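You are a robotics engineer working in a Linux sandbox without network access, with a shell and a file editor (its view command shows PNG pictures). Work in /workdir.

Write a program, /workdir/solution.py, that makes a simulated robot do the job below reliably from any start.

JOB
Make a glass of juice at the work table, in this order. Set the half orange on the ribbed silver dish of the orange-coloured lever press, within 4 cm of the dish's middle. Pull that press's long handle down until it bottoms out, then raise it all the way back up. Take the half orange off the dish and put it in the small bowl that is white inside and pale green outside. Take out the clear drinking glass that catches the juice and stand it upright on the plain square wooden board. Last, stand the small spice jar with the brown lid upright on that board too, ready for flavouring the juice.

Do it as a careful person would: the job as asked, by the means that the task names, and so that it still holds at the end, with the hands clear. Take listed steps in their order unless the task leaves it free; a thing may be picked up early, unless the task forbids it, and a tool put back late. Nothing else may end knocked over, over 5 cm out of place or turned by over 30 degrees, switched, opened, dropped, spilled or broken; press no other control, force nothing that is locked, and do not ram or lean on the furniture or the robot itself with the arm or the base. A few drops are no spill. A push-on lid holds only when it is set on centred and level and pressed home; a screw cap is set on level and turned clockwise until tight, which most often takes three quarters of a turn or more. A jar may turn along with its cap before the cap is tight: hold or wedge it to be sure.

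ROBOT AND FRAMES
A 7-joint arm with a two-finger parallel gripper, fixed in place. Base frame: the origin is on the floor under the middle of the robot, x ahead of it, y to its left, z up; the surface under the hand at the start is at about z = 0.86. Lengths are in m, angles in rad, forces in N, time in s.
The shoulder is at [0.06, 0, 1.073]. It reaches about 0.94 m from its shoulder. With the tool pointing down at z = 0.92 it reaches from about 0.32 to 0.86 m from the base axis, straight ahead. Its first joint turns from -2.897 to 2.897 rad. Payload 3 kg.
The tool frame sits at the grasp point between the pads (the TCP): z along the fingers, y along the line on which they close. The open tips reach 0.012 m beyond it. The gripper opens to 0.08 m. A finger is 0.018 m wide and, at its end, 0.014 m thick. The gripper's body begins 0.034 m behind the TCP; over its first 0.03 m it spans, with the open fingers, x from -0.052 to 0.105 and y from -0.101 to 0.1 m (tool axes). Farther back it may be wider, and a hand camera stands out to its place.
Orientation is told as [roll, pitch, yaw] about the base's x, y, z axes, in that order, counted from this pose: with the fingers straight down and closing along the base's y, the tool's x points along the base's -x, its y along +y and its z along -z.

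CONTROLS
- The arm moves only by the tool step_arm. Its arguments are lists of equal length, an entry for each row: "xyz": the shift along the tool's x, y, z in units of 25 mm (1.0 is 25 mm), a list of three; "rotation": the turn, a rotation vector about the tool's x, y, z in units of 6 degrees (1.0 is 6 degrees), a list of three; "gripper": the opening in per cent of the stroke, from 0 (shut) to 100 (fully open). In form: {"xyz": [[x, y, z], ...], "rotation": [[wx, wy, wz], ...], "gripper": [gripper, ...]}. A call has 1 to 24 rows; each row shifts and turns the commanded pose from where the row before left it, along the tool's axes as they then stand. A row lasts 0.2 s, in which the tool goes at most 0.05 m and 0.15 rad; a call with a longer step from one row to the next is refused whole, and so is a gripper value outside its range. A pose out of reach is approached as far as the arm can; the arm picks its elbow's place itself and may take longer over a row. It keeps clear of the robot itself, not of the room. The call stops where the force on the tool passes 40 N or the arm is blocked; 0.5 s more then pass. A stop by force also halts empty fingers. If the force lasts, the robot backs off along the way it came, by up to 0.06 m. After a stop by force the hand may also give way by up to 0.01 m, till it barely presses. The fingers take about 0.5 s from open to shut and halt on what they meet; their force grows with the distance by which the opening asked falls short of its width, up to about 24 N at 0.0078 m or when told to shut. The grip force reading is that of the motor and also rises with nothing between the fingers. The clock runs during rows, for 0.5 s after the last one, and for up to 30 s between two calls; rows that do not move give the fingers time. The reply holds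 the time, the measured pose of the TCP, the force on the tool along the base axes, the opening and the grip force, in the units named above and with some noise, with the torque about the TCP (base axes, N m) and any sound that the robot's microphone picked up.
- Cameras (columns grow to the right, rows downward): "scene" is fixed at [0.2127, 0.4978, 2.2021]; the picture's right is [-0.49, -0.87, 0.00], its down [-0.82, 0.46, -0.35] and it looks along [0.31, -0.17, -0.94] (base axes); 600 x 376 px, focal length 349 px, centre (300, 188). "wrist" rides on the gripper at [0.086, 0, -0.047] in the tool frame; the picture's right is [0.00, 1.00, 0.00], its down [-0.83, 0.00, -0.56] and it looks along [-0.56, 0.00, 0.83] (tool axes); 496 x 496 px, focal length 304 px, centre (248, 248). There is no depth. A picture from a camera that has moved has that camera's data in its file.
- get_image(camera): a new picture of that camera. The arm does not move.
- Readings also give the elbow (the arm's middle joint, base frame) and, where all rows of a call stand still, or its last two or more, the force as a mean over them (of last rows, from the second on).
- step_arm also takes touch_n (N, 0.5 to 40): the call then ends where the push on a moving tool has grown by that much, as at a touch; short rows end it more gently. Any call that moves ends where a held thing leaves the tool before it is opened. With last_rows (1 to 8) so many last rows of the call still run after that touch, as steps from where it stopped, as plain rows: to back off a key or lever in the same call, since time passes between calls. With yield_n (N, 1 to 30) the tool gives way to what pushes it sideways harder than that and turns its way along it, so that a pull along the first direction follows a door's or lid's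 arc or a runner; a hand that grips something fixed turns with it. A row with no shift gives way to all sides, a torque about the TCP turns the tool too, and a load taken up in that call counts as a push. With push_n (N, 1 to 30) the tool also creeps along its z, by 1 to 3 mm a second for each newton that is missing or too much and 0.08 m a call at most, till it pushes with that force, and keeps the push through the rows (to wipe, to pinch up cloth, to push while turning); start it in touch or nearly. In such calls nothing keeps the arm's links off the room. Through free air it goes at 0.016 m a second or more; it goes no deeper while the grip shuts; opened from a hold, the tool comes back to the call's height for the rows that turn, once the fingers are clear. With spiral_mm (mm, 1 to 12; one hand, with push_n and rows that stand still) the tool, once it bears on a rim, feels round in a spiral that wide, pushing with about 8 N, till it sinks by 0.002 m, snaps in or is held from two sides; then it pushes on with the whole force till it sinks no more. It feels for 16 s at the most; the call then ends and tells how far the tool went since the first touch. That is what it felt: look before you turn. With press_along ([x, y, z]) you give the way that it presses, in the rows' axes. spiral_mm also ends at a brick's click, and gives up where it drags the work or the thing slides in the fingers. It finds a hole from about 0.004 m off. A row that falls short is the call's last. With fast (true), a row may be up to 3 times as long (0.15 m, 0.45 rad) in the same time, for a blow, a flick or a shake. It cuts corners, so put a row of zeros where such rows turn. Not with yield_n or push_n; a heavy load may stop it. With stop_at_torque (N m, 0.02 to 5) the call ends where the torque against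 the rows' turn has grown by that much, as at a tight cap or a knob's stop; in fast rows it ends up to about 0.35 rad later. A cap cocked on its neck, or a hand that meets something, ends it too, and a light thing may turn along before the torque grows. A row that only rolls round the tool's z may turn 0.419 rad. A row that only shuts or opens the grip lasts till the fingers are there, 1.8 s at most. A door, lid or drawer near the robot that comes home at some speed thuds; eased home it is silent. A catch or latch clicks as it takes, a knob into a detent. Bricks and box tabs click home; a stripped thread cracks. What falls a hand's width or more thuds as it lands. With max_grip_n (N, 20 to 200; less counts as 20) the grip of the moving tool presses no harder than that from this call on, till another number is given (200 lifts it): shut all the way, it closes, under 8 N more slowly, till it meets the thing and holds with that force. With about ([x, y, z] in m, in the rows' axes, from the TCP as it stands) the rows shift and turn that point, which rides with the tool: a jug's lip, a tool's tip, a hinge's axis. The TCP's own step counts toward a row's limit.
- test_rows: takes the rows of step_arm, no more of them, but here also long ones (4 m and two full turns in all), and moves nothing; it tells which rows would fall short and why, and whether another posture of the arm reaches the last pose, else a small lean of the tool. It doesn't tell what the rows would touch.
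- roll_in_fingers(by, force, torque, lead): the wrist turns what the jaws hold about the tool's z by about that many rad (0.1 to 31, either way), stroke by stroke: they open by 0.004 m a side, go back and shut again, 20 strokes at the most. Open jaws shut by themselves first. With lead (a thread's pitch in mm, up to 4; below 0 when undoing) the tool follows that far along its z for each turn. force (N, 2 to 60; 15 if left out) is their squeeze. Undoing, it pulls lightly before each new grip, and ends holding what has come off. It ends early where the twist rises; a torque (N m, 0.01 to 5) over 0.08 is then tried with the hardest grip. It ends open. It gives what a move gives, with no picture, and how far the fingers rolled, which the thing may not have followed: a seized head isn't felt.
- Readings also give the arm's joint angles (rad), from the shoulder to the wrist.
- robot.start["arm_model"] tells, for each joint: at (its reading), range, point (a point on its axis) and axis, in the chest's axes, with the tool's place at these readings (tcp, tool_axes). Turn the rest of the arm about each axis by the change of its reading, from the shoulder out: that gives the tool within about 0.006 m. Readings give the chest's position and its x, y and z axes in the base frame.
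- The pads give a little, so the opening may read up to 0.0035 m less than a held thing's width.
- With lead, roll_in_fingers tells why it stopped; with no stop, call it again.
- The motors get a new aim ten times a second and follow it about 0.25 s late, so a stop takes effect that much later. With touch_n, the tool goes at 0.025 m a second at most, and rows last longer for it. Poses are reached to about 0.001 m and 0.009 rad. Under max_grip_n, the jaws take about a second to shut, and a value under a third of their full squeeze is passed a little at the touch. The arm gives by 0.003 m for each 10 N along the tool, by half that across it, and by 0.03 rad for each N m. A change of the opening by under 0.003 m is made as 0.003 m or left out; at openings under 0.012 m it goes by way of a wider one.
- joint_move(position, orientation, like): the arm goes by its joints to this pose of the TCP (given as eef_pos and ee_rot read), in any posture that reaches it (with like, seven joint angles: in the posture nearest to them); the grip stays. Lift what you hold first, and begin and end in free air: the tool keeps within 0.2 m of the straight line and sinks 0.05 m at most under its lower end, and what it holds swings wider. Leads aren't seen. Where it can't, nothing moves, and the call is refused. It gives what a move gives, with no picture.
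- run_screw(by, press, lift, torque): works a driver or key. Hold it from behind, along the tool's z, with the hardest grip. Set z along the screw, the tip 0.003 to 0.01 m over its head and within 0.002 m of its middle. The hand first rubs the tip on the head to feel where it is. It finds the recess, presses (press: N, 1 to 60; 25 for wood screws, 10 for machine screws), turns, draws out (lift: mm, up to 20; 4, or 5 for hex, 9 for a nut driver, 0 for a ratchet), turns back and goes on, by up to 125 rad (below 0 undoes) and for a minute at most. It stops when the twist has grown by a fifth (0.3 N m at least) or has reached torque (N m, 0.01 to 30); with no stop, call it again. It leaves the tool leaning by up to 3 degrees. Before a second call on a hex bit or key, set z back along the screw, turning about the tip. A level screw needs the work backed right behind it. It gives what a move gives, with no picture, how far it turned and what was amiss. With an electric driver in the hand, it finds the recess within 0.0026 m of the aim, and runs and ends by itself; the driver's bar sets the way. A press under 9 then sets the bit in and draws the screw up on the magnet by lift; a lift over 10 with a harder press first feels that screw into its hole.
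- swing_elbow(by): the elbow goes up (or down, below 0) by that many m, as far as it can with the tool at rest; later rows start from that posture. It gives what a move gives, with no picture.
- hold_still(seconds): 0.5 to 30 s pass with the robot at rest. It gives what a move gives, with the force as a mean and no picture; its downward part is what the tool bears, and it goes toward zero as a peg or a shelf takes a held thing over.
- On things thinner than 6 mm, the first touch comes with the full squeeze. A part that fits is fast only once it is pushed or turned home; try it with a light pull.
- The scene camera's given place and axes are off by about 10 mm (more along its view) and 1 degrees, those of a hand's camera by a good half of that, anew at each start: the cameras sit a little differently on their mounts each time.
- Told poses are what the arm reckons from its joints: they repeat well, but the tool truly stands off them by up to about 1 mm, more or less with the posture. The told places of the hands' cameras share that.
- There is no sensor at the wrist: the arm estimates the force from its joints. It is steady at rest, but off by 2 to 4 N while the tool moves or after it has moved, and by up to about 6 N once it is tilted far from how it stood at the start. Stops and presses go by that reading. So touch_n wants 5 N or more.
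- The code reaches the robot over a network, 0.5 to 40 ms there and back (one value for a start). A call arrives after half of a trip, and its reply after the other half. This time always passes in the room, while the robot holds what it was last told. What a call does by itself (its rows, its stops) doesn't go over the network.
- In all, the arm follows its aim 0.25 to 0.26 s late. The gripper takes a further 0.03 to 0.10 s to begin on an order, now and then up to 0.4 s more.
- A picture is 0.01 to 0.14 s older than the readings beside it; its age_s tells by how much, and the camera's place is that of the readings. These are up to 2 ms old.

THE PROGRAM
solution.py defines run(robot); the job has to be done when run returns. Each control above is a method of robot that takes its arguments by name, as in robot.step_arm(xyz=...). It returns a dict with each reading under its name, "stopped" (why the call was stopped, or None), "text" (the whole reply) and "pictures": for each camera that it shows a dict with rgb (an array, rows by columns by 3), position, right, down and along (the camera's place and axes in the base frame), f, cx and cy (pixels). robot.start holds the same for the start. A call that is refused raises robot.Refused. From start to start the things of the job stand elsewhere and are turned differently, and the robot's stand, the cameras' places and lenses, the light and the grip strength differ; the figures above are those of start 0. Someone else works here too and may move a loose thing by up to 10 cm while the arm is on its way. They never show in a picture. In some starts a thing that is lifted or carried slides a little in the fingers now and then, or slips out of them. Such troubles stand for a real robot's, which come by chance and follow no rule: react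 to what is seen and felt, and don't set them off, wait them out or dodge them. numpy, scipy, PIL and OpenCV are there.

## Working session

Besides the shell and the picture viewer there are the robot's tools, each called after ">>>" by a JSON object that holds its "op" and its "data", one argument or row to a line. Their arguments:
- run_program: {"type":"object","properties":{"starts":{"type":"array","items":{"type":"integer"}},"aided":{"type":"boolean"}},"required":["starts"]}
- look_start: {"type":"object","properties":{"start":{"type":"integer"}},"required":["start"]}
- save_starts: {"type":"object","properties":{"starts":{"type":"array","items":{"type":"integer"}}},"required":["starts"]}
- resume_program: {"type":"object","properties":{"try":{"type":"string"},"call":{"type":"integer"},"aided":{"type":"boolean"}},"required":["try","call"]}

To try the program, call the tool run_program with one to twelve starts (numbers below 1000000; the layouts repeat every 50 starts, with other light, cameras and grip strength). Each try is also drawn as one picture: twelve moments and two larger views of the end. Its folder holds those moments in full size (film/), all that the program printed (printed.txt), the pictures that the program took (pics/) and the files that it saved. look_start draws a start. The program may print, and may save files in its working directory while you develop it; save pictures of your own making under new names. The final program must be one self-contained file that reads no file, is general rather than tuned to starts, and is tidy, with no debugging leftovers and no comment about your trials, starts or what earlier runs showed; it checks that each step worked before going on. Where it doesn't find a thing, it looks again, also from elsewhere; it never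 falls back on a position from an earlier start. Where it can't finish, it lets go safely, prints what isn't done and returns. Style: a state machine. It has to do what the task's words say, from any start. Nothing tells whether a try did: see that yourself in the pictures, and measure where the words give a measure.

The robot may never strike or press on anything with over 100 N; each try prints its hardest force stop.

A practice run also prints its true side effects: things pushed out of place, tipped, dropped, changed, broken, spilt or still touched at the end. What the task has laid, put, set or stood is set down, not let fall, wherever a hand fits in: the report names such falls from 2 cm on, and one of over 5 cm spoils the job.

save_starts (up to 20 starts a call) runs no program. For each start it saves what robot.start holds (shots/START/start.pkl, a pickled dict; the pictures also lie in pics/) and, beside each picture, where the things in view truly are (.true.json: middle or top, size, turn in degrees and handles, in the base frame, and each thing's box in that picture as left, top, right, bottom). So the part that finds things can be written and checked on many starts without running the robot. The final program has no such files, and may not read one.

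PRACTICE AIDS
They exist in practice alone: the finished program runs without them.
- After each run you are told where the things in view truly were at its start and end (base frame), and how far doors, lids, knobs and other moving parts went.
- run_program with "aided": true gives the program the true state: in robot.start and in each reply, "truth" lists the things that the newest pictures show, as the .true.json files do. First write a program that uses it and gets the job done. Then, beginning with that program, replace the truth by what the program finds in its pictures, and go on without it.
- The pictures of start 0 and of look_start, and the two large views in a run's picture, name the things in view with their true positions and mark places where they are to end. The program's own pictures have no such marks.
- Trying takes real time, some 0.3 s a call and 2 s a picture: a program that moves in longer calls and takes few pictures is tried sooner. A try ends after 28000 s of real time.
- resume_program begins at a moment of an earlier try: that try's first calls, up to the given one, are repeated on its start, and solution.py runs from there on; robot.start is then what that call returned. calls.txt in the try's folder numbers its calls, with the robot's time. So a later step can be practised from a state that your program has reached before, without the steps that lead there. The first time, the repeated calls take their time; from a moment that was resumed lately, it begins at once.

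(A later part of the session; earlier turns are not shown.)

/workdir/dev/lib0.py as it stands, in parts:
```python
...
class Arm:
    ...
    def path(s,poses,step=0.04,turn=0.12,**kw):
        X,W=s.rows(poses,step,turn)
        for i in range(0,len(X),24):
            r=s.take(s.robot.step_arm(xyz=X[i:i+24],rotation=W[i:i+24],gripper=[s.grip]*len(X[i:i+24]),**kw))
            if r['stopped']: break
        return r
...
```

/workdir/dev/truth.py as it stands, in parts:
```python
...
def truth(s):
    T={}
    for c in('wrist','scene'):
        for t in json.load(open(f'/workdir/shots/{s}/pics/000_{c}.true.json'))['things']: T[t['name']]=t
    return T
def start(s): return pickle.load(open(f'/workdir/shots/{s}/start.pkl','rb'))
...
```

View /workdir/pics/m.png

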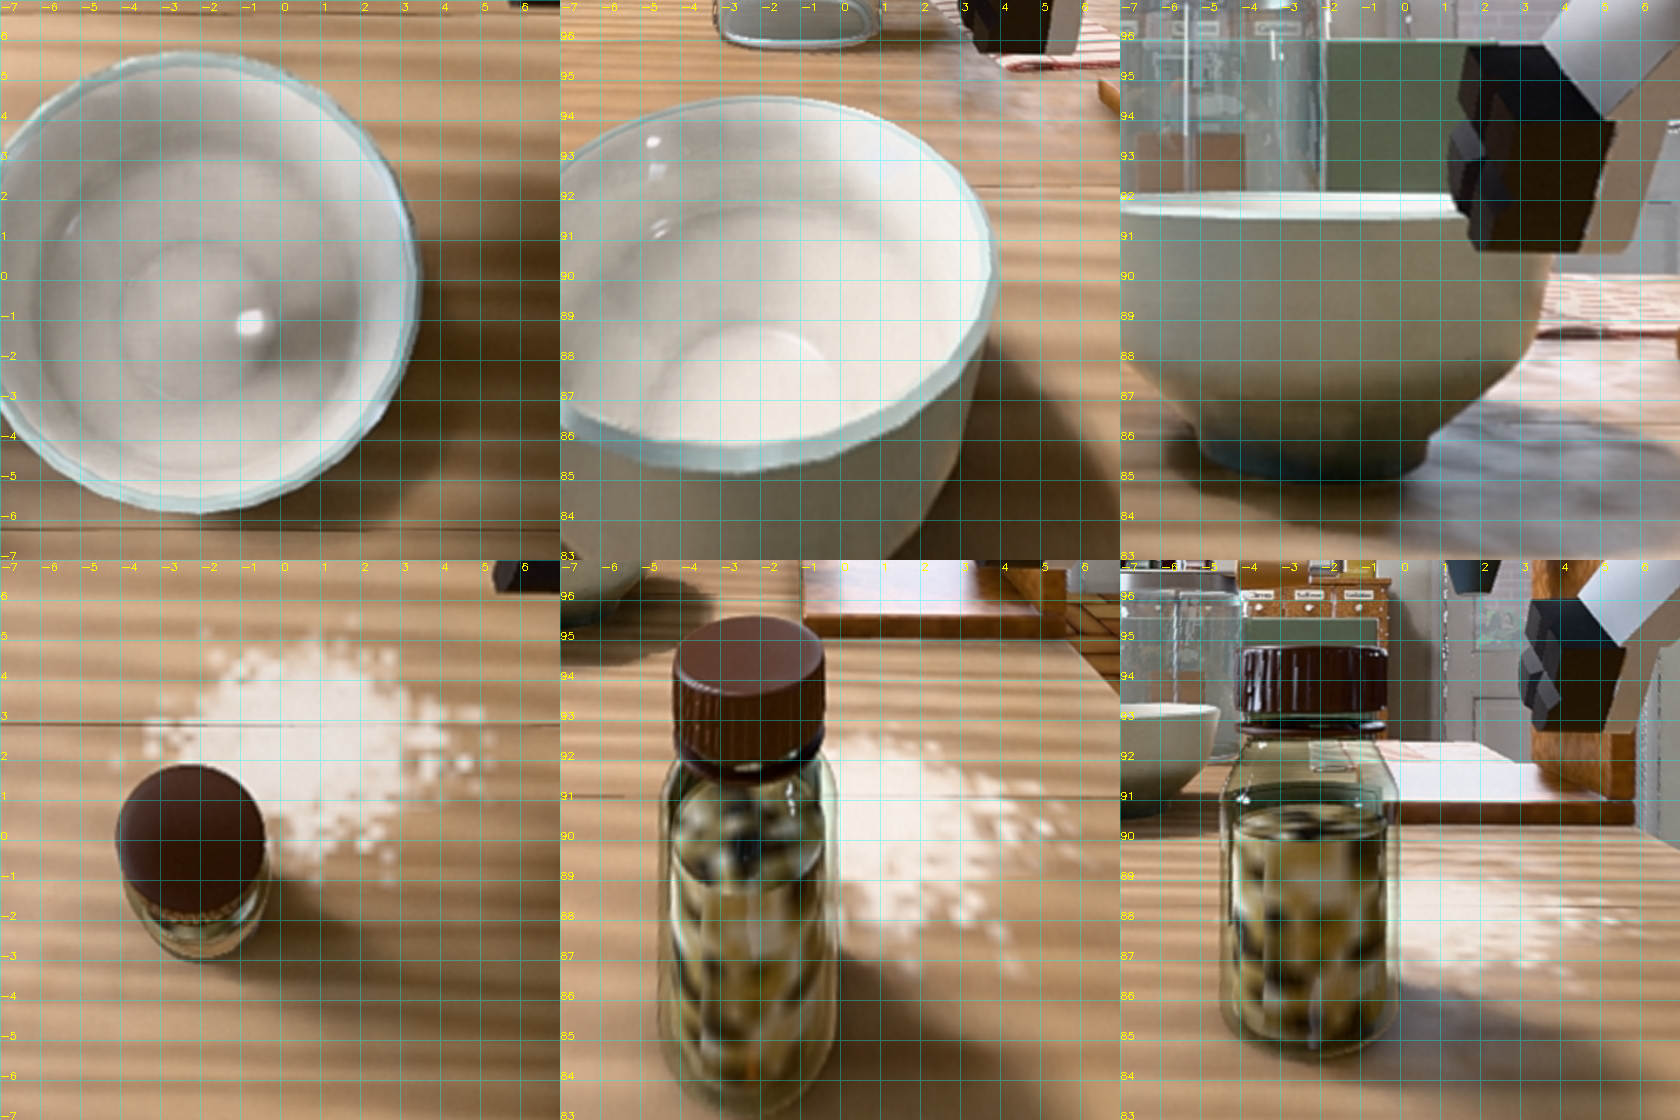

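```bash
cd /workdir; ls; ls dev; cat dev/lib0.py; cat dev/cal.py; cat dev/rect.py; cat dev/truth.py dev/mont.py dev/pk.py dev/pl.sh
```

```text
dev
pics
runs
shots
solution.py
start0
cal.py
e1.py
e2.py
e3.py
e4.py
e5.py
e6.py
e7.py
e8.py
gl.py
k1.py
k2.py
lib0.py
mont.py
pk.py
pl.sh
rect.py
truth.py
import json, pickle, time
import numpy as np, cv2
from scipy.spatial.transform import Rotation as Rot
R0=np.diag([-1.,1.,-1.])
CAM_P=np.array([0.086,0,-0.047])
_a=np.array([-0.5595,0,0.8288]); CAM_R=np.array([[0,1.,0],[-_a[2],0,_a[0]],_a]).T
def unit(v): v=np.asarray(v,float); return v/np.linalg.norm(v)
def rot(axis,a): return Rot.from_rotvec(unit(axis)*a).as_matrix()
def R_of(r): return Rot.from_euler('xyz',r['ee_rot']).as_matrix()@R0
def rpy(R): return Rot.from_matrix(R@R0).as_euler('xyz').tolist()
def frame(z,xhint):
    z=unit(z); x=unit(np.asarray(xhint,float)-z*np.dot(xhint,z)); return np.array([x,np.cross(z,x),z]).T
def look_pose(cam,target,up):
    a=unit(np.asarray(target,float)-cam); d=unit(-(np.asarray(up,float)-a*np.dot(up,a))); r=np.cross(d,a)
    R=np.array([r,d,a]).T@CAM_R.T
    return np.asarray(cam)-R@CAM_P,R
class Kin:
    def __init__(s,start):
        m=start['arm_model']; s.at=np.array(m['at']); s.lo,s.hi=np.array(m['range']).T
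        c=np.array(start['chest position']); s.pt=np.array(m['point'])+c; s.ax=np.array([unit(a) for a in m['axis']])
        s.tcp=np.array(m['tcp'])+c; s.R=Rot.from_matrix(np.array(m['tool_axes']).T).as_matrix()
    def fk(s,q):
        Rs=Rot.from_rotvec(s.ax*(q-s.at)[:,None]).as_matrix()
        R=np.eye(3); t=np.zeros(3); P=[];A=[]
        for i in range(7):
            P.append(R@s.pt[i]+t); A.append(R@s.ax[i])
            t=t+R@(s.pt[i]-Rs[i]@s.pt[i]); R=R@Rs[i]
        return R@s.tcp+t,R@s.R,np.array(P),np.array(A)
    def ik(s,p,R,q0,n=80,centre=0.0):
        q=np.array(q0,float); mid=(s.lo+s.hi)/2; half=(s.hi-s.lo)/2
        for k in range(n):
            pp,RR,P,A=s.fk(q)
            e=np.r_[p-pp,0.3*Rot.from_matrix(R@RR.T).as_rotvec()]
            J=np.vstack([np.cross(A,pp-P).T,0.3*A.T])
            err=np.linalg.norm(e)
            if err<2e-4 and (centre==0 or k>n//2): break
            Ji=J.T@np.linalg.inv(J@J.T+(1e-4+0.02*err)*np.eye(6))
            u=(q-mid)/half
            dq=Ji@e-(np.eye(7)-Ji@J)@(centre*u**5 if k<n-10 else 0*u)
            q=np.clip(q+dq*min(1,0.3/ (np.abs(dq).max()+1e-9)),s.lo+0.02,s.hi-0.02)
        return q,err
    def margin(s,q): return np.minimum(q-s.lo,s.hi-q)
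class Arm:
    def __init__(s,robot):
        s.robot=robot; s.kin=Kin(robot.start) if 'arm_model' in robot.start else None; s.grip=100; s.take(robot.start); s.n=0
    def take(s,r):
        s.r=r; s.p=np.array(r['eef_pos']); s.R=R_of(r); s.q=np.array(r['joint angles']); s.F=np.array(r['wrist_force']); s.w=r['width']
        return r
    def log(s,tag=''):
        r=s.r; print(tag,'t',r['t'],'p',r['eef_pos'],'rot',r['ee_rot'],'F',r['wrist_force'],'T',r['ft_torque'],'w',r['width'],'ff',r['finger_force'],'q',r['joint angles'],'stop',r['stopped'],[l for l in r['text'].split('\n') if l.split(':')[0] not in ('t','eef_pos','ee_rot','wrist_force','ft_torque','width','finger_force','joint angles','elbow','chest position','chest axes')])
    def rows(s,poses,step=0.04,turn=0.12):
        p,R=s.p,s.R; X=[];W=[]
        for p1,R1 in poses:
            rv=Rot.from_matrix(R.T@R1).as_rotvec(); n=max(1,int(np.ceil(max(np.linalg.norm(p1-p)/step,np.linalg.norm(rv)/turn))))
            dp=(p1-p)/n; dR=Rot.from_rotvec(rv/n).as_matrix()
            for i in range(n):
                X.append((R.T@dp/0.025).tolist()); W.append((rv/n/np.radians(6)).tolist()); R=R@dR
            p=np.array(p1,float)
        return X,W
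    def path(s,poses,step=0.04,turn=0.12,**kw):
        X,W=s.rows(poses,step,turn)
        for i in range(0,len(X),24):
            r=s.take(s.robot.step_arm(xyz=X[i:i+24],rotation=W[i:i+24],gripper=[s.grip]*len(X[i:i+24]),**kw))
            if r['stopped']: break
        return r
    def go(s,p,R=None,**kw): return s.path([(np.array(p,float),s.R if R is None else R)],**kw)
    def fingers(s,pc,n=1,**kw):
        s.grip=pc; return s.take(s.robot.step_arm(xyz=[[0,0,0]]*n,rotation=[[0,0,0]]*n,gripper=[pc]*n,**kw))
    def jmove(s,p,R,like=None):
        kw={} if like is None else {'like':[float(x) for x in like]}
        return s.take(s.robot.joint_move(position=[float(x) for x in p],orientation=rpy(R),**kw))
    def shot(s,name,cam='wrist'):
        r=s.robot.get_image(camera=cam); pic=r['pictures'][cam]
        pickle.dump({'pic':pic,'p':s.p,'R':s.R,'truth':r.get('truth')},open(f'{name}.pkl','wb')); return pic
def things(r):
    return {t['name']:t for t in r['truth']}
def best_ik(k,p,R,q0,n=12,seed=0):
    rng=np.random.default_rng(seed); out=[]
    for i in range(n):
        s=q0 if i==0 else np.clip(q0+rng.normal(0,0.8,7),k.lo,k.hi)
        q,e=k.ik(p,R,s,centre=0.3)
        if e<1e-3: out.append((np.linalg.norm(q-q0)+2*np.sum(np.maximum(0,0.3-k.margin(q))),q))
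    return min(out,key=lambda x:x[0])[1] if out else None
UP=np.array([0,0,1.])
def hd(az): return np.array([np.cos(az),np.sin(az),0])
def pitched(az,th):
    "tool heading az, th below the horizontal, camera underneath / behind"
    z=hd(az)*np.cos(th)-UP*np.sin(th); y=hd(az+np.pi/2); return np.array([np.cross(y,z),y,z]).T
def tr(robot,cam='scene'):
    return things(robot.get_image(camera=cam))
D2R=np.pi/180
def fork(D,az,ph,gam,s=0.025,sign=1,depth=0.002):
    A=hd(az); L=hd(az+np.pi/2); PV=D+A*0.08+UP*0.05
    c,sn=np.cos(ph*D2R),np.sin(ph*D2R)
    w=lambda v:A*(c*v[0]-sn*v[1])+UP*(sn*v[0]+c*v[1])
    u=w([0.276,0.961]); tb=w([0.961,-0.276])
    z=np.cos(gam*D2R)*tb+np.sin(gam*D2R)*L; R=frame(z,sign*u)
    return PV+w([0.103,0.218])+s*u+depth*R[:,2],R
import numpy as np,cv2
from scipy.spatial.transform import Rotation as Rot
from scipy.optimize import least_squares
def axes(pic):
    return Rot.from_matrix(np.array([pic['right'],pic['down'],pic['along']]).T).as_matrix()
def corrected(pic,x):
    R=axes(pic); R2=R@Rot.from_rotvec(x[3:6]).as_matrix()
    o=dict(pic); o['position']=pic['position']+R@x[:3]; o['right'],o['down'],o['along']=R2.T; return o
def calibrate(pics,verbose=True,extra=False):
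    sift=cv2.SIFT_create(contrastThreshold=0.015)
    F=[]
    for p in pics:
        g=cv2.resize(cv2.cvtColor(p['rgb'],cv2.COLOR_RGB2GRAY),None,fx=1,fy=1)
        k,d=sift.detectAndCompute(g,None); F.append((np.array([x.pt for x in k])+0.5-0.25,d))
    M=[]
    bf=cv2.BFMatcher()
    for i in range(len(pics)):
        for j in range(i+1,len(pics)):
            for m,n in bf.knnMatch(F[i][1],F[j][1],k=2):
                if m.distance<0.75*n.distance:
                    a,b=F[i][0][m.queryIdx],F[j][0][m.trainIdx]
                    if np.linalg.norm(a-b)>3: M.append([i,j,*a,*b])
    M=np.array(M); I=M[:,0].astype(int); J=M[:,1].astype(int)
    Rs=np.array([axes(p) for p in pics]); Ps=np.array([p['position'] for p in pics]); f=pics[0]['f']
    def res(x):
        R=Rs@Rot.from_rotvec(x[3:6]).as_matrix(); P=Ps+Rs@x[:3]
        ff=f*(1+x[6]) if extra else f
        def ray(uv,K):
            n=(uv-248)/ff
            if extra: n=n*(1+x[7]*(n**2).sum(1))[:,None]
            d=np.c_[n,np.ones(len(n))]; return np.einsum('nij,nj->ni',R[K],d)
        a=ray(M[:,2:4],I); b=ray(M[:,4:6],J); t=P[J]-P[I]
        na=np.cross(t,b); nb=np.cross(t,a); e=(a*na).sum(1)
        ga=np.einsum('nji,nj->ni',R[I],na)[:,:2]; gb=np.einsum('nji,nj->ni',R[J],nb)[:,:2]
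        return f*e/np.sqrt((ga**2).sum(1)+(gb**2).sum(1))
    x=np.zeros(8 if extra else 6); sc=np.array([.005]*3+[.01]*3+[.02,.05])[:len(x)]
    for gate in (15,5,2):
        ok=np.abs(res(x))<gate
        s=least_squares(lambda x:np.r_[res(x)[ok],0.5*x/sc],x,loss='soft_l1',f_scale=gate/5,x_scale=sc); x=s.x
    r=res(x)[ok]
    if verbose: print('matches',len(M),ok.sum(),'rms',r.std().round(3),'t mm',(x[:3]*1e3).round(2),'r deg',np.degrees(x[3:6]).round(2),x[6:].round(4),'sd',(np.sqrt(np.diag(np.linalg.inv(s.jac.T@s.jac)))*r.std()*1e3).round(2))
    return x
import numpy as np,cv2
def proj(pic,P):
    d=np.asarray(P,float)-pic['position']; z=d@pic['along']
    return np.stack([pic['cx']+pic['f']*(d@pic['right'])/z,pic['cy']+pic['f']*(d@pic['down'])/z],-1)
def rect(pic,o,u,v,ur,vr,res,grid=0.02):
    us=np.arange(ur[0],ur[1],res); vs=np.arange(vr[1],vr[0],-res)
    P=np.array(o)+us[None,:,None]*np.array(u)+vs[:,None,None]*np.array(v)
    uv=(proj(pic,P)-0.5).astype(np.float32)
    im=cv2.remap(pic['rgb'][:,:,::-1].copy(),uv[...,0],uv[...,1],cv2.INTER_CUBIC)
    if grid:
        ov=im.copy()
        for a in np.arange(np.ceil(ur[0]/grid)*grid,ur[1],grid):
            x=int(round((a-ur[0])/res)); cv2.line(ov,(x,0),(x,im.shape[0]),(255,255,0),1); cv2.putText(im,f'{a*100:.0f}',(x+1,10),0,0.35,(0,255,255),1);cv2.putText(ov,f'{a*100:.0f}',(x+1,10),0,0.35,(0,255,255),1)
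        for a in np.arange(np.ceil(vr[0]/grid)*grid,vr[1],grid):
            y=int(round((vr[1]-a)/res)); cv2.line(ov,(0,y),(im.shape[1],y),(255,255,0),1); cv2.putText(im,f'{a*100:.0f}',(0,y-1),0,0.35,(0,255,255),1); cv2.putText(ov,f'{a*100:.0f}',(0,y-1),0,0.35,(0,255,255),1)
        im=cv2.addWeighted(im,0.65,ov,0.35,0)
    return im
import json,pickle,numpy as np
def truth(s):
    T={}
    for c in('wrist','scene'):
        for t in json.load(open(f'/workdir/shots/{s}/pics/000_{c}.true.json'))['things']: T[t['name']]=t
    return T
def start(s): return pickle.load(open(f'/workdir/shots/{s}/start.pkl','rb'))
if __name__=='__main__':
  for s in range(50):
    T=truth(s); d=start(s)
    g=lambda n,k:(T[n][k] if n in T else None)
    print(s,'eef',d['eef_pos'],'dish',g('citrus press dish','top'),g('citrus press dish','yaw'),'or',g('orange half','centre'),g('orange half','size'),'bowl',g('muesli bowl','centre'),'jar',g('spice jar','centre'),'brd',g('fruit board','top'),g('fruit board','yaw'),'gl',g('juice glass','centre'), g('juice glass','size'))
import sys,cv2,numpy as np
sys.path.insert(0,'/workdir/dev')
from truth import *
def mont(ims,nc):
    h,w=ims[0].shape[:2]
    while len(ims)%nc: ims.append(np.zeros_like(ims[0]))
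    return np.vstack([np.hstack(ims[i:i+nc]) for i in range(0,len(ims),nc)])
if __name__=='__main__':
    cam=sys.argv[1]; ss=[int(x) for x in sys.argv[2].split(',')]
    ims=[]
    for s in ss:
        im=start(s)['pictures'][cam]['rgb'][:,:,::-1].copy()
        cv2.putText(im,str(s),(5,20),0,0.7,(0,255,255),2)
        ims.append(im)
    cv2.imwrite('/workdir/pics/m.png',mont(ims,3))
import sys,pickle,cv2,numpy as np
sys.path.insert(0,'/workdir/dev')
from mont import mont
d=sys.argv[1]; ims=[]
for n in sys.argv[2].split(','):
    im=pickle.load(open(f'{d}/{n}.pkl','rb'))['pic']['rgb'][:,:,::-1].copy()
    o=np.zeros((496,496,3),np.uint8); im=im[:496,max(0,(im.shape[1]-496)//2):][:,:496]; o[:im.shape[0],:im.shape[1]]=im
    cv2.putText(o,n,(5,20),0,0.7,(0,255,255),2); ims.append(o)
cv2.imwrite('/workdir/pics/m.png',mont(ims,4 if len(ims)>6 else 3))
#!/bin/bash
# compact print of a run's log
sed -e 's/\["joints allow[^"]*"/[/' -e "s/{'name': 'citrus press lever'.*'now': \([-0-9.]*\), 'shut_open': \[0.0, 106.0\]}$/   lever \1/" -e 's/(the readings are from.*//' $1/printed.txt | cut -c1-${2:-230}
```

```bash
cd /workdir; for f in dev/e5.py dev/e6.py dev/e7.py dev/e8.py; do echo "#### $f"; cat $f; done; ls runs; ls shots/0 shots/0/pics; cat shots/0/pics/*scene.true.json | head -150
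```

```text
#### dev/e5.py
def run(robot):
    a=Arm(robot)
    T=tr(robot,'wrist'); D=np.array(T['citrus press dish']['top']); az=(T['citrus press dish']['yaw']+90)*D2R; A=hd(az)
    def lev():
        t=things(a.r); return t['citrus press lever']['now'],t['citrus press lever']['pivot'],t.get('orange half',{}).get('centre')
    pose=lambda ph:fork(D,az,ph,min(90,65+max(ph,0)*0.4))
    p,R=pose(0)
    a.go(D-A*0.12+UP*0.3); a.go(p-R[:,2]*0.07-A*0.12,R); a.go(p-R[:,2]*0.07,R); a.log('pre'); a.shot('l0'); print('   ',lev())
    a.go(p,R,step=0.01); a.log('at'); print('   ',lev())
    a.fingers(40); a.log('grip'); a.shot('l2'); print('   ',lev())
    for ph in list(range(15,91,15))+list(range(92,117,2)):
        ps=[pose(x) for x in (np.arange(ph-12,ph+1,3) if ph<=90 else [ph])]
        a.path(ps,step=0.02 if ph<=90 else 0.003); a.log(f'ph{ph}'); print('   ',lev())
        if ph in(45,90): a.shot(f'p{ph}')
        if a.r['stopped']: break
    a.shot('pe'); a.shot('se','scene')
    a.take(robot.hold_still(seconds=2)); a.log('hold'); print('   ',lev())
    for ph in list(range(100,9,-10))+[5,2,1,0,-1]:
        a.path([pose(ph+(5 if ph>=10 else 0.5)),pose(ph)],step=0.02); a.log(f'ph{ph}'); print('   ',lev())
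    a.shot('ue')
    a.fingers(100); a.go(a.p-a.R[:,2]*0.08); print(lev())
    a.go(a.p-A*0.15); a.go(D-A*0.15+UP*0.3,pitched(az,70*D2R)); a.go(D-A*0.15+UP*0.12);a.shot('end')
#### dev/e6.py
FT=%FT%
def run(robot):
    a=Arm(robot); a.grip=40
    D=np.array([0.655,0.33,1.029]); az=0; A=hd(az)
    robot.get_image(camera='scene')
    def lev():
        t=things(a.r); return t['citrus press lever']['now'],t.get('orange half',{}).get('foot_top_z')
    pose=lambda ph:fork(D,az,ph,min(90,65+max(ph,0)*0.4))
    y=pose(98)[1][:,1]; sg=-1 if y[2]>0 else 1
    for k in range(24):
        f=a.F@(-sg*a.R[:,1]); d=np.clip((FT-f)*0.00025,-0.002,0.002)
        a.take(robot.step_arm(xyz=[[0,sg*d/0.025/2,0]]*2+[[0,0,0]]*3,rotation=[[0,0,0]]*5,gripper=[40]*5))
        print(a.r['t'],a.p,a.F,a.w,a.r['finger_force'],lev(),a.r['stopped'])
    a.path([pose(x) for x in range(94,-1,-4)]); a.go(*pose(-0.5))
    a.fingers(100); a.go(a.p-a.R[:,2]*0.08)
    a.go(a.p-A*0.15); a.go(D-A*0.15+UP*0.3,pitched(az,70*D2R)); a.go(D-A*0.15+UP*0.12);a.shot('end'); print(things(robot.get_image(camera='wrist'))['orange half'])
#### dev/e7.py
def run(robot):
    a=Arm(robot); a.grip=40
    D=np.array([0.655,0.33,1.029]); az=0; A=hd(az); L=hd(np.pi/2)
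    robot.get_image(camera='scene')
    def lev():
        t=things(a.r); return t['citrus press lever']['now'],t.get('orange half',{}).get('foot_top_z')
    pose=lambda ph:fork(D,az,ph,min(90,65+max(ph,0)*0.4))
    y=pose(98)[1][:,1]; sg=-1 if y[2]>0 else 1
    for i,FT in enumerate((19,21,22.5,24,25.5)):
        for k in range(30):
            f=a.F@(-sg*a.R[:,1]); 
            if f>FT-0.3: break
            d=np.clip((FT-f)*0.0004,0.0012,0.003)
            a.take(robot.step_arm(xyz=[[0,sg*d/0.025,0]],rotation=[[0,0,0]],gripper=[40]))
        a.take(robot.hold_still(seconds=1.0))
        print(FT,a.r['t'],a.p,a.F,a.w,a.r['finger_force'],lev(),a.r['stopped'])
        p,R=pose(94); a.go(p,R); a.fingers(70); a.go(p-L*0.07)
        a.go(*look_pose(D-A*0.22-L*0.2+UP*0.06,D-UP*0.05,[0,0,1])); a.shot(f'j{i}')
        a.go(p-L*0.07,R); a.go(p,R); a.fingers(40)
    for k in range(30):
        f=a.F@(-sg*a.R[:,1])
        if f>30.5: break
        d=np.clip((31-f)*0.0004,0.0012,0.003)
        a.take(robot.step_arm(xyz=[[0,sg*d/0.025,0]],rotation=[[0,0,0]],gripper=[40])); print(a.r['t'],a.p,a.F,a.w,a.r['finger_force'],lev(),a.r['stopped'])
    a.go(p,R)
#### dev/e8.py
def run(robot):
    a=Arm(robot)
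    T=things(robot.start); B=np.array(T['muesli bowl']['centre']); J=np.array(T['spice jar']['centre'])
    a.go([0.45,0.0,1.25],pitched(0,70*D2R)); a.shot('a')
    for n,X in (('b',B),('j',J)):
        T=tr(robot); X=np.array(T['muesli bowl' if n=='b' else 'spice jar']['centre'])
        for i,(d,h) in enumerate(((0.05,0.22),(0.14,0.12),(0.15,0.04))):
            p,R=look_pose(X-hd(0)*d+UP*h,X+UP*(0.0 if i<2 else -0.03),[1,0,0] if False else [-1,0,-1]); a.go(p+UP*0.08,R); a.go(p,R,touch_n=10); a.take(robot.hold_still(seconds=0.5)); a.log(); a.shot(f'{n}{i}')
        a.go(a.p+UP*0.15)
002_start1
005_start1
006_start30
007_start30
008_start30
009_start1
010_start1
011_start1
011_start14
011_start3
011_start4
011_start6
012_start3
013_start3
014_start3
015_start3
016_start3
017_start3
018_start31
shots/0:
pics
start.pkl

shots/0/pics:
000_scene.json
000_scene.png
000_scene.true.json
000_wrist.json
000_wrist.png
000_wrist.true.json
{"time_s": 0.0, "things": [{"name": "orange half", "centre": [0.415, 0.175, 0.878], "size": [0.074, 0.074, 0.037], "yaw": -29.0, "tilt": 0, "foot_top_z": [0.86, 0.897], "box": [337, 221, 356, 240]}, {"name": "citrus press dish", "top": [0.655, 0.33, 1.029], "size": [0.07, 0.07], "yaw": -90.0}, {"name": "citrus press lever", "centre": [0.776, 0.33, 1.212], "handles": [[0.838, 0.33, 1.297]], "moves": "turns", "axis": [0.0, -1.0, 0.0], "pivot": [0.735, 0.33, 1.079], "now": -0.0, "shut_open": [0.0, 106.0], "box": [237, 88, 282, 166]}, {"name": "muesli bowl", "centre": [0.86, 0.138, 0.89], "size": [0.116, 0.116, 0.061], "yaw": -126.0, "tilt": 0, "foot_top_z": [0.86, 0.921], "box": [284, 121, 312, 147]}, {"name": "juice glass", "centre": [0.655, 0.33, 0.924], "size": [0.068, 0.065, 0.095], "yaw": 90.0, "tilt": 0, "foot_top_z": [0.876, 0.971], "box": [275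, 196, 289, 205]}, {"name": "fruit board", "top": [0.412, 0.697, 0.871], "size": [0.18, 0.17], "yaw": -86.0}, {"name": "spice jar", "centre": [0.563, -0.104, 0.903], "size": [0.044, 0.044, 0.086], "yaw": -54.0, "tilt": 0, "foot_top_z": [0.86, 0.946], "box": [378, 160, 391, 172]}]}
```

View /workdir/start0/pics/000_scene.png

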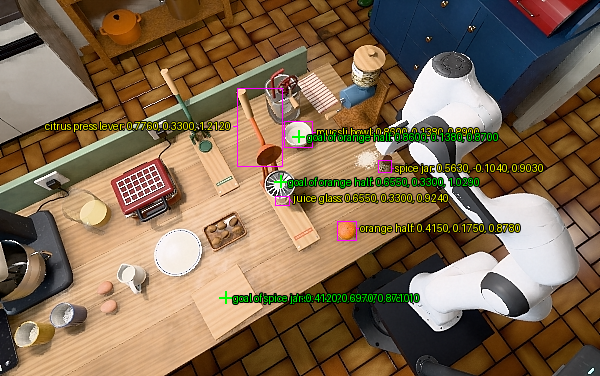

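View /workdir/start0/pics/000_wrist.png

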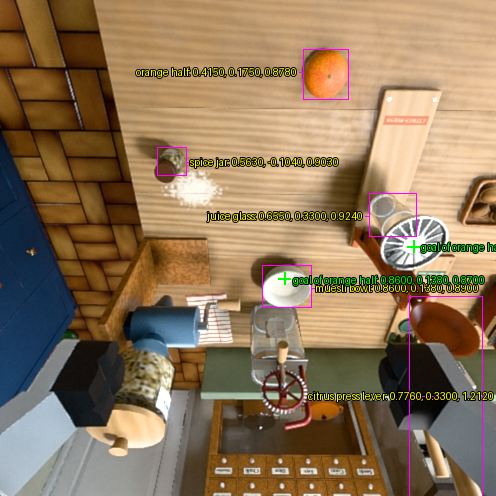

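```bash
cd /workdir; cat dev/e4.py; python -c "
import sys; sys.path.insert(0,'dev')
from truth import *
for s in range(50):
    T=truth(s); d=start(s)
    g=lambda n,k:(np.round(T[n][k][:2],2).tolist() if n in T else None)
    print(s,'eef',np.round(d['eef_pos'],2),'D',g('citrus press dish','top'),T['citrus press dish']['yaw']+90,'O',g('orange half','centre'),'B',g('muesli bowl','centre'),'J',g('spice jar','centre'),'brd',g('fruit board','top'),T.get('fruit board',{}).get('yaw'))
"
```

```text
D2R=np.pi/180
def run(robot):
    a=Arm(robot)
    T=things(robot.start); D=np.array(T['citrus press dish']['top']); az=(T['citrus press dish']['yaw']+90)*D2R; A=hd(az)
    O=np.array(T['orange half']['centre']); O[2]=0.86
    w={0.42:0.070,0.488:0.068,0.425:0.066,0.48:0.064,0.462:0.062}[round(O[0],3)]
    R=pitched(az,70*D2R)
    a.go(O+UP*0.05,R)
    a.go(O+UP*0.0165,R,step=0.005,touch_n=8)
    for x in np.arange(0.076,w-1e-6,-0.002):
        pass
    a.fingers(w/0.0008); print('ask',w,'w',a.w,a.r['finger_force'])
    a.go(O+UP*0.05,R,step=0.01); print('up',a.w,a.r['finger_force'])
    a.path([(np.r_[O[:2],1.08],R),(D-A*0.10+UP*0.045,R),(D+UP*0.04,R)],step=0.02); print('over',a.w,a.r['finger_force'],a.r['stopped']); a.shot('o5')
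    print(tr(robot,'wrist').get('orange half'),a.p)
    a.go(D+UP*0.012,R,step=0.003,touch_n=6); print(a.p,a.F)
    a.fingers(100)
    a.path([(a.p+UP*0.03-A*0.01,R),(D-A*0.12+UP*0.12,R)],step=0.02)
0 eef [0.45 0.04 1.42] D [0.66, 0.33] 0.0 O [0.42, 0.18] B [0.86, 0.14] J [0.56, -0.1] brd [0.41, 0.7] -86.0
1 eef [0.37 0.22 1.42] D [0.6, 0.33] 0.0 O [0.42, 0.16] B [0.69, 0.09] J [0.6, -0.03] brd [0.37, 0.52] 75.0
2 eef [0.12 0.37 1.42] D [0.6, 0.28] 0.0 O [0.3, 0.21] B [0.8, 0.09] J [0.6, 0.14] brd [0.37, 0.57] 24.0
3 eef [0.37 0.17 1.42] D [0.66, 0.33] 0.0 O [0.49, 0.19] B [0.85, 0.21] J [0.43, -0.17] brd [0.43, 0.63] -177.0
4 eef [0.38 0.16 1.42] D [0.6, 0.28] 0.0 O [0.42, 0.14] B [0.74, 0.11] J [0.45, 0.04] brd [0.34, 0.5] -53.0
5 eef [0.21 0.26 1.48] D [0.6, 0.28] 0.0 O [0.31, 0.2] B [0.76, 0.05] J [0.54, -0.13] brd [0.35, 0.6] 178.0
6 eef [0.3  0.31 1.42] D [0.66, 0.28] 0.0 O [0.48, 0.14] B [0.77, 0.12] J [0.54, -0.13] brd [0.39, 0.67] 108.0
7 eef [0.31 0.14 1.48] D [0.6, 0.28] 0.0 O [0.32, 0.23] B [0.58, 0.0] J [0.35, -0.15] brd [0.36, 0.68] -119.0
8 eef [ 0.39 -0.03  1.42] D [0.6, 0.28] 0.0 O [0.3, 0.18] B [0.55, 0.07] J [0.39, 0.02] brd [0.38, 0.56] -128.0
9 eef [0.23 0.3  1.42] D [0.6, 0.33] 0.0 O [0.29, 0.3] B [0.63, 0.16] J [0.35, 0.14] brd [0.38, 0.69] 178.0
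10 eef [0.19 0.37 1.42] D [0.6, 0.28] 0.0 O [0.34, 0.11] B [0.63, 0.0] J [0.53, -0.2] brd [0.38, 0.54] 2.0
11 eef [0.16 0.38 1.42] D [0.6, 0.23] 0.0 O [0.3, 0.2] B [0.8, 0.04] J [0.44, -0.06] brd [0.39, 0.64] 75.0
12 eef [0.12 0.39 1.42] D [0.66, 0.28] 0.0 O [0.35, 0.31] B [0.68, -0.01] J [0.49, -0.0] brd [0.4, 0.51] -88.0
13 eef [0.33 0.19 1.45] D [0.6, 0.28] 0.0 O [0.36, 0.1] B [0.8, 0.06] J [0.55, -0.07] brd [0.36, 0.71] 142.0
14 eef [0.38 0.05 1.42] D [0.66, 0.33] 0.0 O [0.46, 0.16] B [0.61, 0.16] J [0.49, 0.02] brd [0.43, 0.78] -65.0
15 eef [0.14 0.39 1.42] D [0.6, 0.28] 0.0 O [0.3, 0.28] B [0.8, 0.08] J [0.59, -0.06] brd [0.39, 0.49] 80.0
16 eef [0.23 0.34 1.42] D [0.6, 0.28] 0.0 O [0.29, 0.25] B [0.69, 0.12] J [0.47, -0.01] brd [0.38, 0.59] -6.0
17 eef [0.11 0.32 1.49] D [0.6, 0.23] 0.0 O [0.46, 0.05] B [0.79, -0.04] J [0.49, -0.1] brd [0.36, 0.56] 170.0
18 eef [0.45 0.18 1.42] D [0.6, 0.28] 0.0 O [0.34, 0.18] B [0.65, 0.01] J [0.27, 0.02] brd [0.37, 0.51] 53.0
19 eef [ 0.39 -0.05  1.42] D [0.6, 0.23] 0.0 O [0.31, 0.21] B [0.58, -0.21] J [0.36, -0.02] brd [0.33, 0.48] 174.0
20 eef [ 0.33 -0.07  1.49] D [0.6, 0.18] 0.0 O [0.32, 0.09] B [0.79, 0.09] J [0.3, -0.11] brd [0.34, 0.63] 3.0
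21 eef [0.39 0.11 1.42] D [0.6, 0.28] 0.0 O [0.47, 0.15] B [0.81, 0.12] J [0.51, -0.05] brd [0.37, 0.64] -171.0
22 eef [0.33 0.04 1.5 ] D [0.6, 0.28] 0.0 O [0.32, 0.25] B [0.61, -0.09] J [0.56, 0.06] brd [0.37, 0.58] -169.0
23 eef [0.1  0.32 1.47] D [0.6, 0.33] 0.0 O [0.31, 0.14] B [0.68, 0.11] J [0.38, -0.12] brd [0.37, 0.75] 27.0
24 eef [0.25 0.33 1.45] D [0.6, 0.28] 0.0 O [0.39, 0.14] B [0.81, 0.03] J [0.38, -0.01] brd [0.36, 0.49] 26.0
25 eef [0.32 0.28 1.44] D [0.6, 0.28] 0.0 O [0.38, 0.11] B [0.56, 0.0] J [0.32, -0.13] brd [0.37, 0.64] -124.0
26 eef [0.3  0.28 1.42] D [0.6, 0.33] 0.0 O [0.48, 0.16] B [0.68, 0.09] J [0.46, 0.04] brd [0.36, 0.67] -2.0
27 eef [0.31 0.14 1.47] D [0.66, 0.28] 0.0 O [0.43, 0.12] B [0.74, 0.09] J [0.42, -0.01] brd [0.44, 0.64] -104.0
28 eef [0.33 0.07 1.49] D [0.66, -0.26] -45.0 O [0.35, -0.18] B [0.6, -0.41] J [0.13, -0.36] brd [0.7, 0.13] -87.0
29 eef [0.32 0.11 1.47] D [0.66, 0.23] 0.0 O [0.36, 0.23] B [0.84, 0.06] J [0.58, -0.15] brd [0.46, 0.69] 2.0
30 eef [ 0.35 -0.18  1.45] D [0.63, -0.3] -45.0 O [0.35, -0.29] B [0.52, -0.64] J [0.3, -0.48] brd [0.68, 0.07] -10.0
31 eef [0.33 0.24 1.42] D [0.6, 0.28] 0.0 O [0.32, 0.1] B [0.66, 0.09] J [0.52, -0.08] brd [0.4, 0.47] -84.0
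32 eef [ 0.31 -0.13  1.5 ] D [0.59, -0.26] -45.0 O [0.36, -0.29] B [0.5, -0.38] J [0.25, -0.17] brd [0.58, 0.1] 126.0
33 eef [0.28 0.35 1.42] D [0.6, 0.28] 0.0 O [0.29, 0.22] B [0.71, -0.01] J [0.58, -0.06] brd [0.37, 0.57] 52.0
34 eef [ 0.34 -0.01  1.49] D [0.6, 0.33] 0.0 O [0.44, 0.15] B [0.66, 0.13] J [0.34, 0.26] brd [0.34, 0.7] 86.0
35 eef [ 0.47 -0.09  1.42] D [0.6, 0.28] 0.0 O [0.31, 0.25] B [0.64, -0.06] J [0.41, -0.16] brd [0.42, 0.47] 86.0
36 eef [0.32 0.09 1.48] D [0.66, 0.28] 0.0 O [0.46, 0.12] B [0.86, 0.15] J [0.46, -0.22] brd [0.44, 0.55] 80.0
37 eef [0.27 0.2  1.47] D [0.6, 0.33] 0.0 O [0.3, 0.36] B [0.69, 0.06] J [0.45, 0.01] brd [0.39, 0.66] 103.0
38 eef [0.36 0.2  1.45] D [0.6, 0.28] 0.0 O [0.3, 0.26] B [0.67, 0.12] J [0.34, -0.15] brd [0.36, 0.64] -36.0
39 eef [0.11 0.32 1.46] D [0.6, 0.28] 0.0 O [0.42, 0.15] B [0.56, 0.08] J [0.62, -0.07] brd [0.43, 0.51] 95.0
40 eef [0.38 0.17 1.42] D [0.6, 0.28] 0.0 O [0.49, 0.12] B [0.56, -0.02] J [0.29, -0.08] brd [0.39, 0.46] -95.0
41 eef [0.33 0.24 1.42] D [0.66, 0.28] 0.0 O [0.54, 0.16] B [0.83, 0.02] J [0.38, 0.06] brd [0.41, 0.52] -71.0
42 eef [0.38 0.26 1.42] D [0.6, 0.28] 0.0 O [0.5, 0.1] B [0.53, -0.12] J [0.3, 0.03] brd [0.38, 0.58] -22.0
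43 eef [0.27 0.31 1.42] D [0.6, 0.28] 0.0 O [0.49, 0.13] B [0.76, 0.01] J [0.46, -0.0] brd [0.36, 0.59] -164.0
44 eef [ 0.37 -0.    1.42] D [0.66, 0.03] 0.0 O [0.53, -0.09] B [0.59, -0.26] J [0.32, -0.37] brd [0.45, 0.44] -84.0
45 eef [0.39 0.13 1.45] D [0.6, 0.28] 0.0 O [0.32, 0.21] B [0.68, 0.12] J [0.45, -0.16] brd [0.38, 0.66] -95.0
46 eef [ 0.33 -0.05  1.5 ] D [0.6, 0.33] 0.0 O [0.49, 0.16] B [0.64, 0.14] J [0.39, 0.23] brd [0.37, 0.55] -95.0
47 eef [0.34 0.24 1.42] D [0.6, 0.28] 0.0 O [0.39, 0.14] B [0.62, -0.12] J [0.46, 0.03] brd [0.4, 0.62] -94.0
48 eef [0.41 0.01 1.46] D [0.6, 0.23] 0.0 O [0.29, 0.17] B [0.64, -0.15] J [0.38, -0.13] brd [0.36, 0.57] -151.0
49 eef [0.41 0.11 1.42] D [0.6, 0.08] 0.0 O [0.32, -0.07] B [0.61, -0.36] J [0.29, -0.4] brd [0.37, 0.53] -167.0
```

```bash
cd /workdir; grep -o "^[a-z0-9-]* t [0-9.]*\|'\? q \[[^]]*\]" runs/010_start1/printed.txt | paste - - | head -40; grep -o "^[a-z0-9-]* t [0-9.]*\|'\? q \[[^]]*\]" runs/018_start31/printed.txt | paste - -; python -c "
import sys; sys.path.insert(0,'dev')
from truth import *
print(set((truth(s)['orange half']['foot_top_z'][0],truth(s)['citrus press dish']['top'][2],tuple(truth(s)['orange half']['size'])) for s in range(50) if 'orange half' in truth(s)))
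print(set(tuple(start(s)['chest position']) for s in range(50)))
print(start(0)['arm_model'])
print(start(0)['pictures']['wrist'].keys())
"
```

```text
 t 8.9	 q [0.438, 0.508, -0.408, 1.443, 0.215, 1.606, 0.009]
 t 15.4	 q [0.571, 0.042, -0.414, 2.339, -0.049, 0.503, 0.197]
 t 21.2	 q [0.56, 0.159, -0.503, 2.498, -0.674, -0.051, 0.768]
 t 29.5	 q [0.489, 0.068, -0.651, 2.018, -0.024, 1.438, -0.162]
 t 36.1	 q [0.389, -0.45, -0.653, 2.733, -0.394, 0.541, 0.061]
 t 41.9	 q [0.305, -0.253, -0.703, 2.929, -0.527, -0.105, 0.112]
{(0.86, 1.029, (0.074, 0.074, 0.037))}
{(0.0001, 0.0001, 1.073), (-0.0002, 0.0002, 1.073), (-0.0, -0.0001, 1.073), (-0.0002, 0.0, 1.0728), (-0.0001, -0.0001, 1.073), (-0.0002, -0.0001, 1.0729), (0.0, 0.0001, 1.0731), (0.0002, 0.0, 1.0729), (0.0001, 0.0, 1.073), (0.0, -0.0, 1.0728), (-0.0002, 0.0001, 1.073), (-0.0001, 0.0001, 1.0731), (-0.0001, 0.0002, 1.0729), (-0.0001, 0.0, 1.0727), (-0.0, 0.0, 1.0732), (0.0, 0.0001, 1.073), (0.0, -0.0002, 1.073), (0.0001, 0.0, 1.0729), (-0.0, -0.0001, 1.0732), (-0.0001, 0.0001, 1.0729), (-0.0001, -0.0002, 1.0729), (-0.0001, 0.0001, 1.073), (-0.0001, 0.0002, 1.0728), (0.0002, 0.0001, 1.073), (-0.0, 0.0, 1.0731), (0.0001, 0.0002, 1.073), (0.0, -0.0001, 1.0731), (-0.0001, 0.0, 1.073), (0.0001, 0.0001, 1.0731), (0.0001, -0.0001, 1.0729), (-0.0002, -0.0, 1.0729)}
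{'at': [0.00559, -0.30892, 0.07662, 1.47602, 0.02548, 1.97676, 0.08884], 'range': [[-2.86234, 2.86234], [-1.72788, 1.72788], [-2.86234, 2.86234], [0.10472, 3.03687], [-2.86234, 2.86234], [-0.57596, 3.12414], [-3.64774, 2.07694]], 'point': [[0.06, 0.0, 0.0], [0.06, 0.0, 0.0], [-0.0361, -0.0005, 0.301], [0.0422, 0.0062, 0.326], [0.3617, 0.0367, 0.5525], [0.3617, 0.0367, 0.5525], [0.4491, 0.0444, 0.4452]], 'axis': [[0.0, 0.0, 1.0], [-0.0055, 1.0, 0.0], [-0.3041, -0.0017, 0.9526], [-0.0784, 0.9966, -0.0233], [0.9164, 0.0813, 0.392], [-0.0884, 0.9961, 0.0002], [-0.0031, -0.0001, -1.0]], 'slides': [False, False, False, False, False, False, False], 'tcp': [0.4488, 0.0444, 0.3452], 'tool_axes': [[-1.0, 0.0003, 0.0031], [0.0003, 1.0, -0.0001], [-0.0031, -0.0001, -1.0]]}
dict_keys(['position', 'right', 'down', 'along', 'f', 'cx', 'cy', 'age_s', 'rgb'])
```

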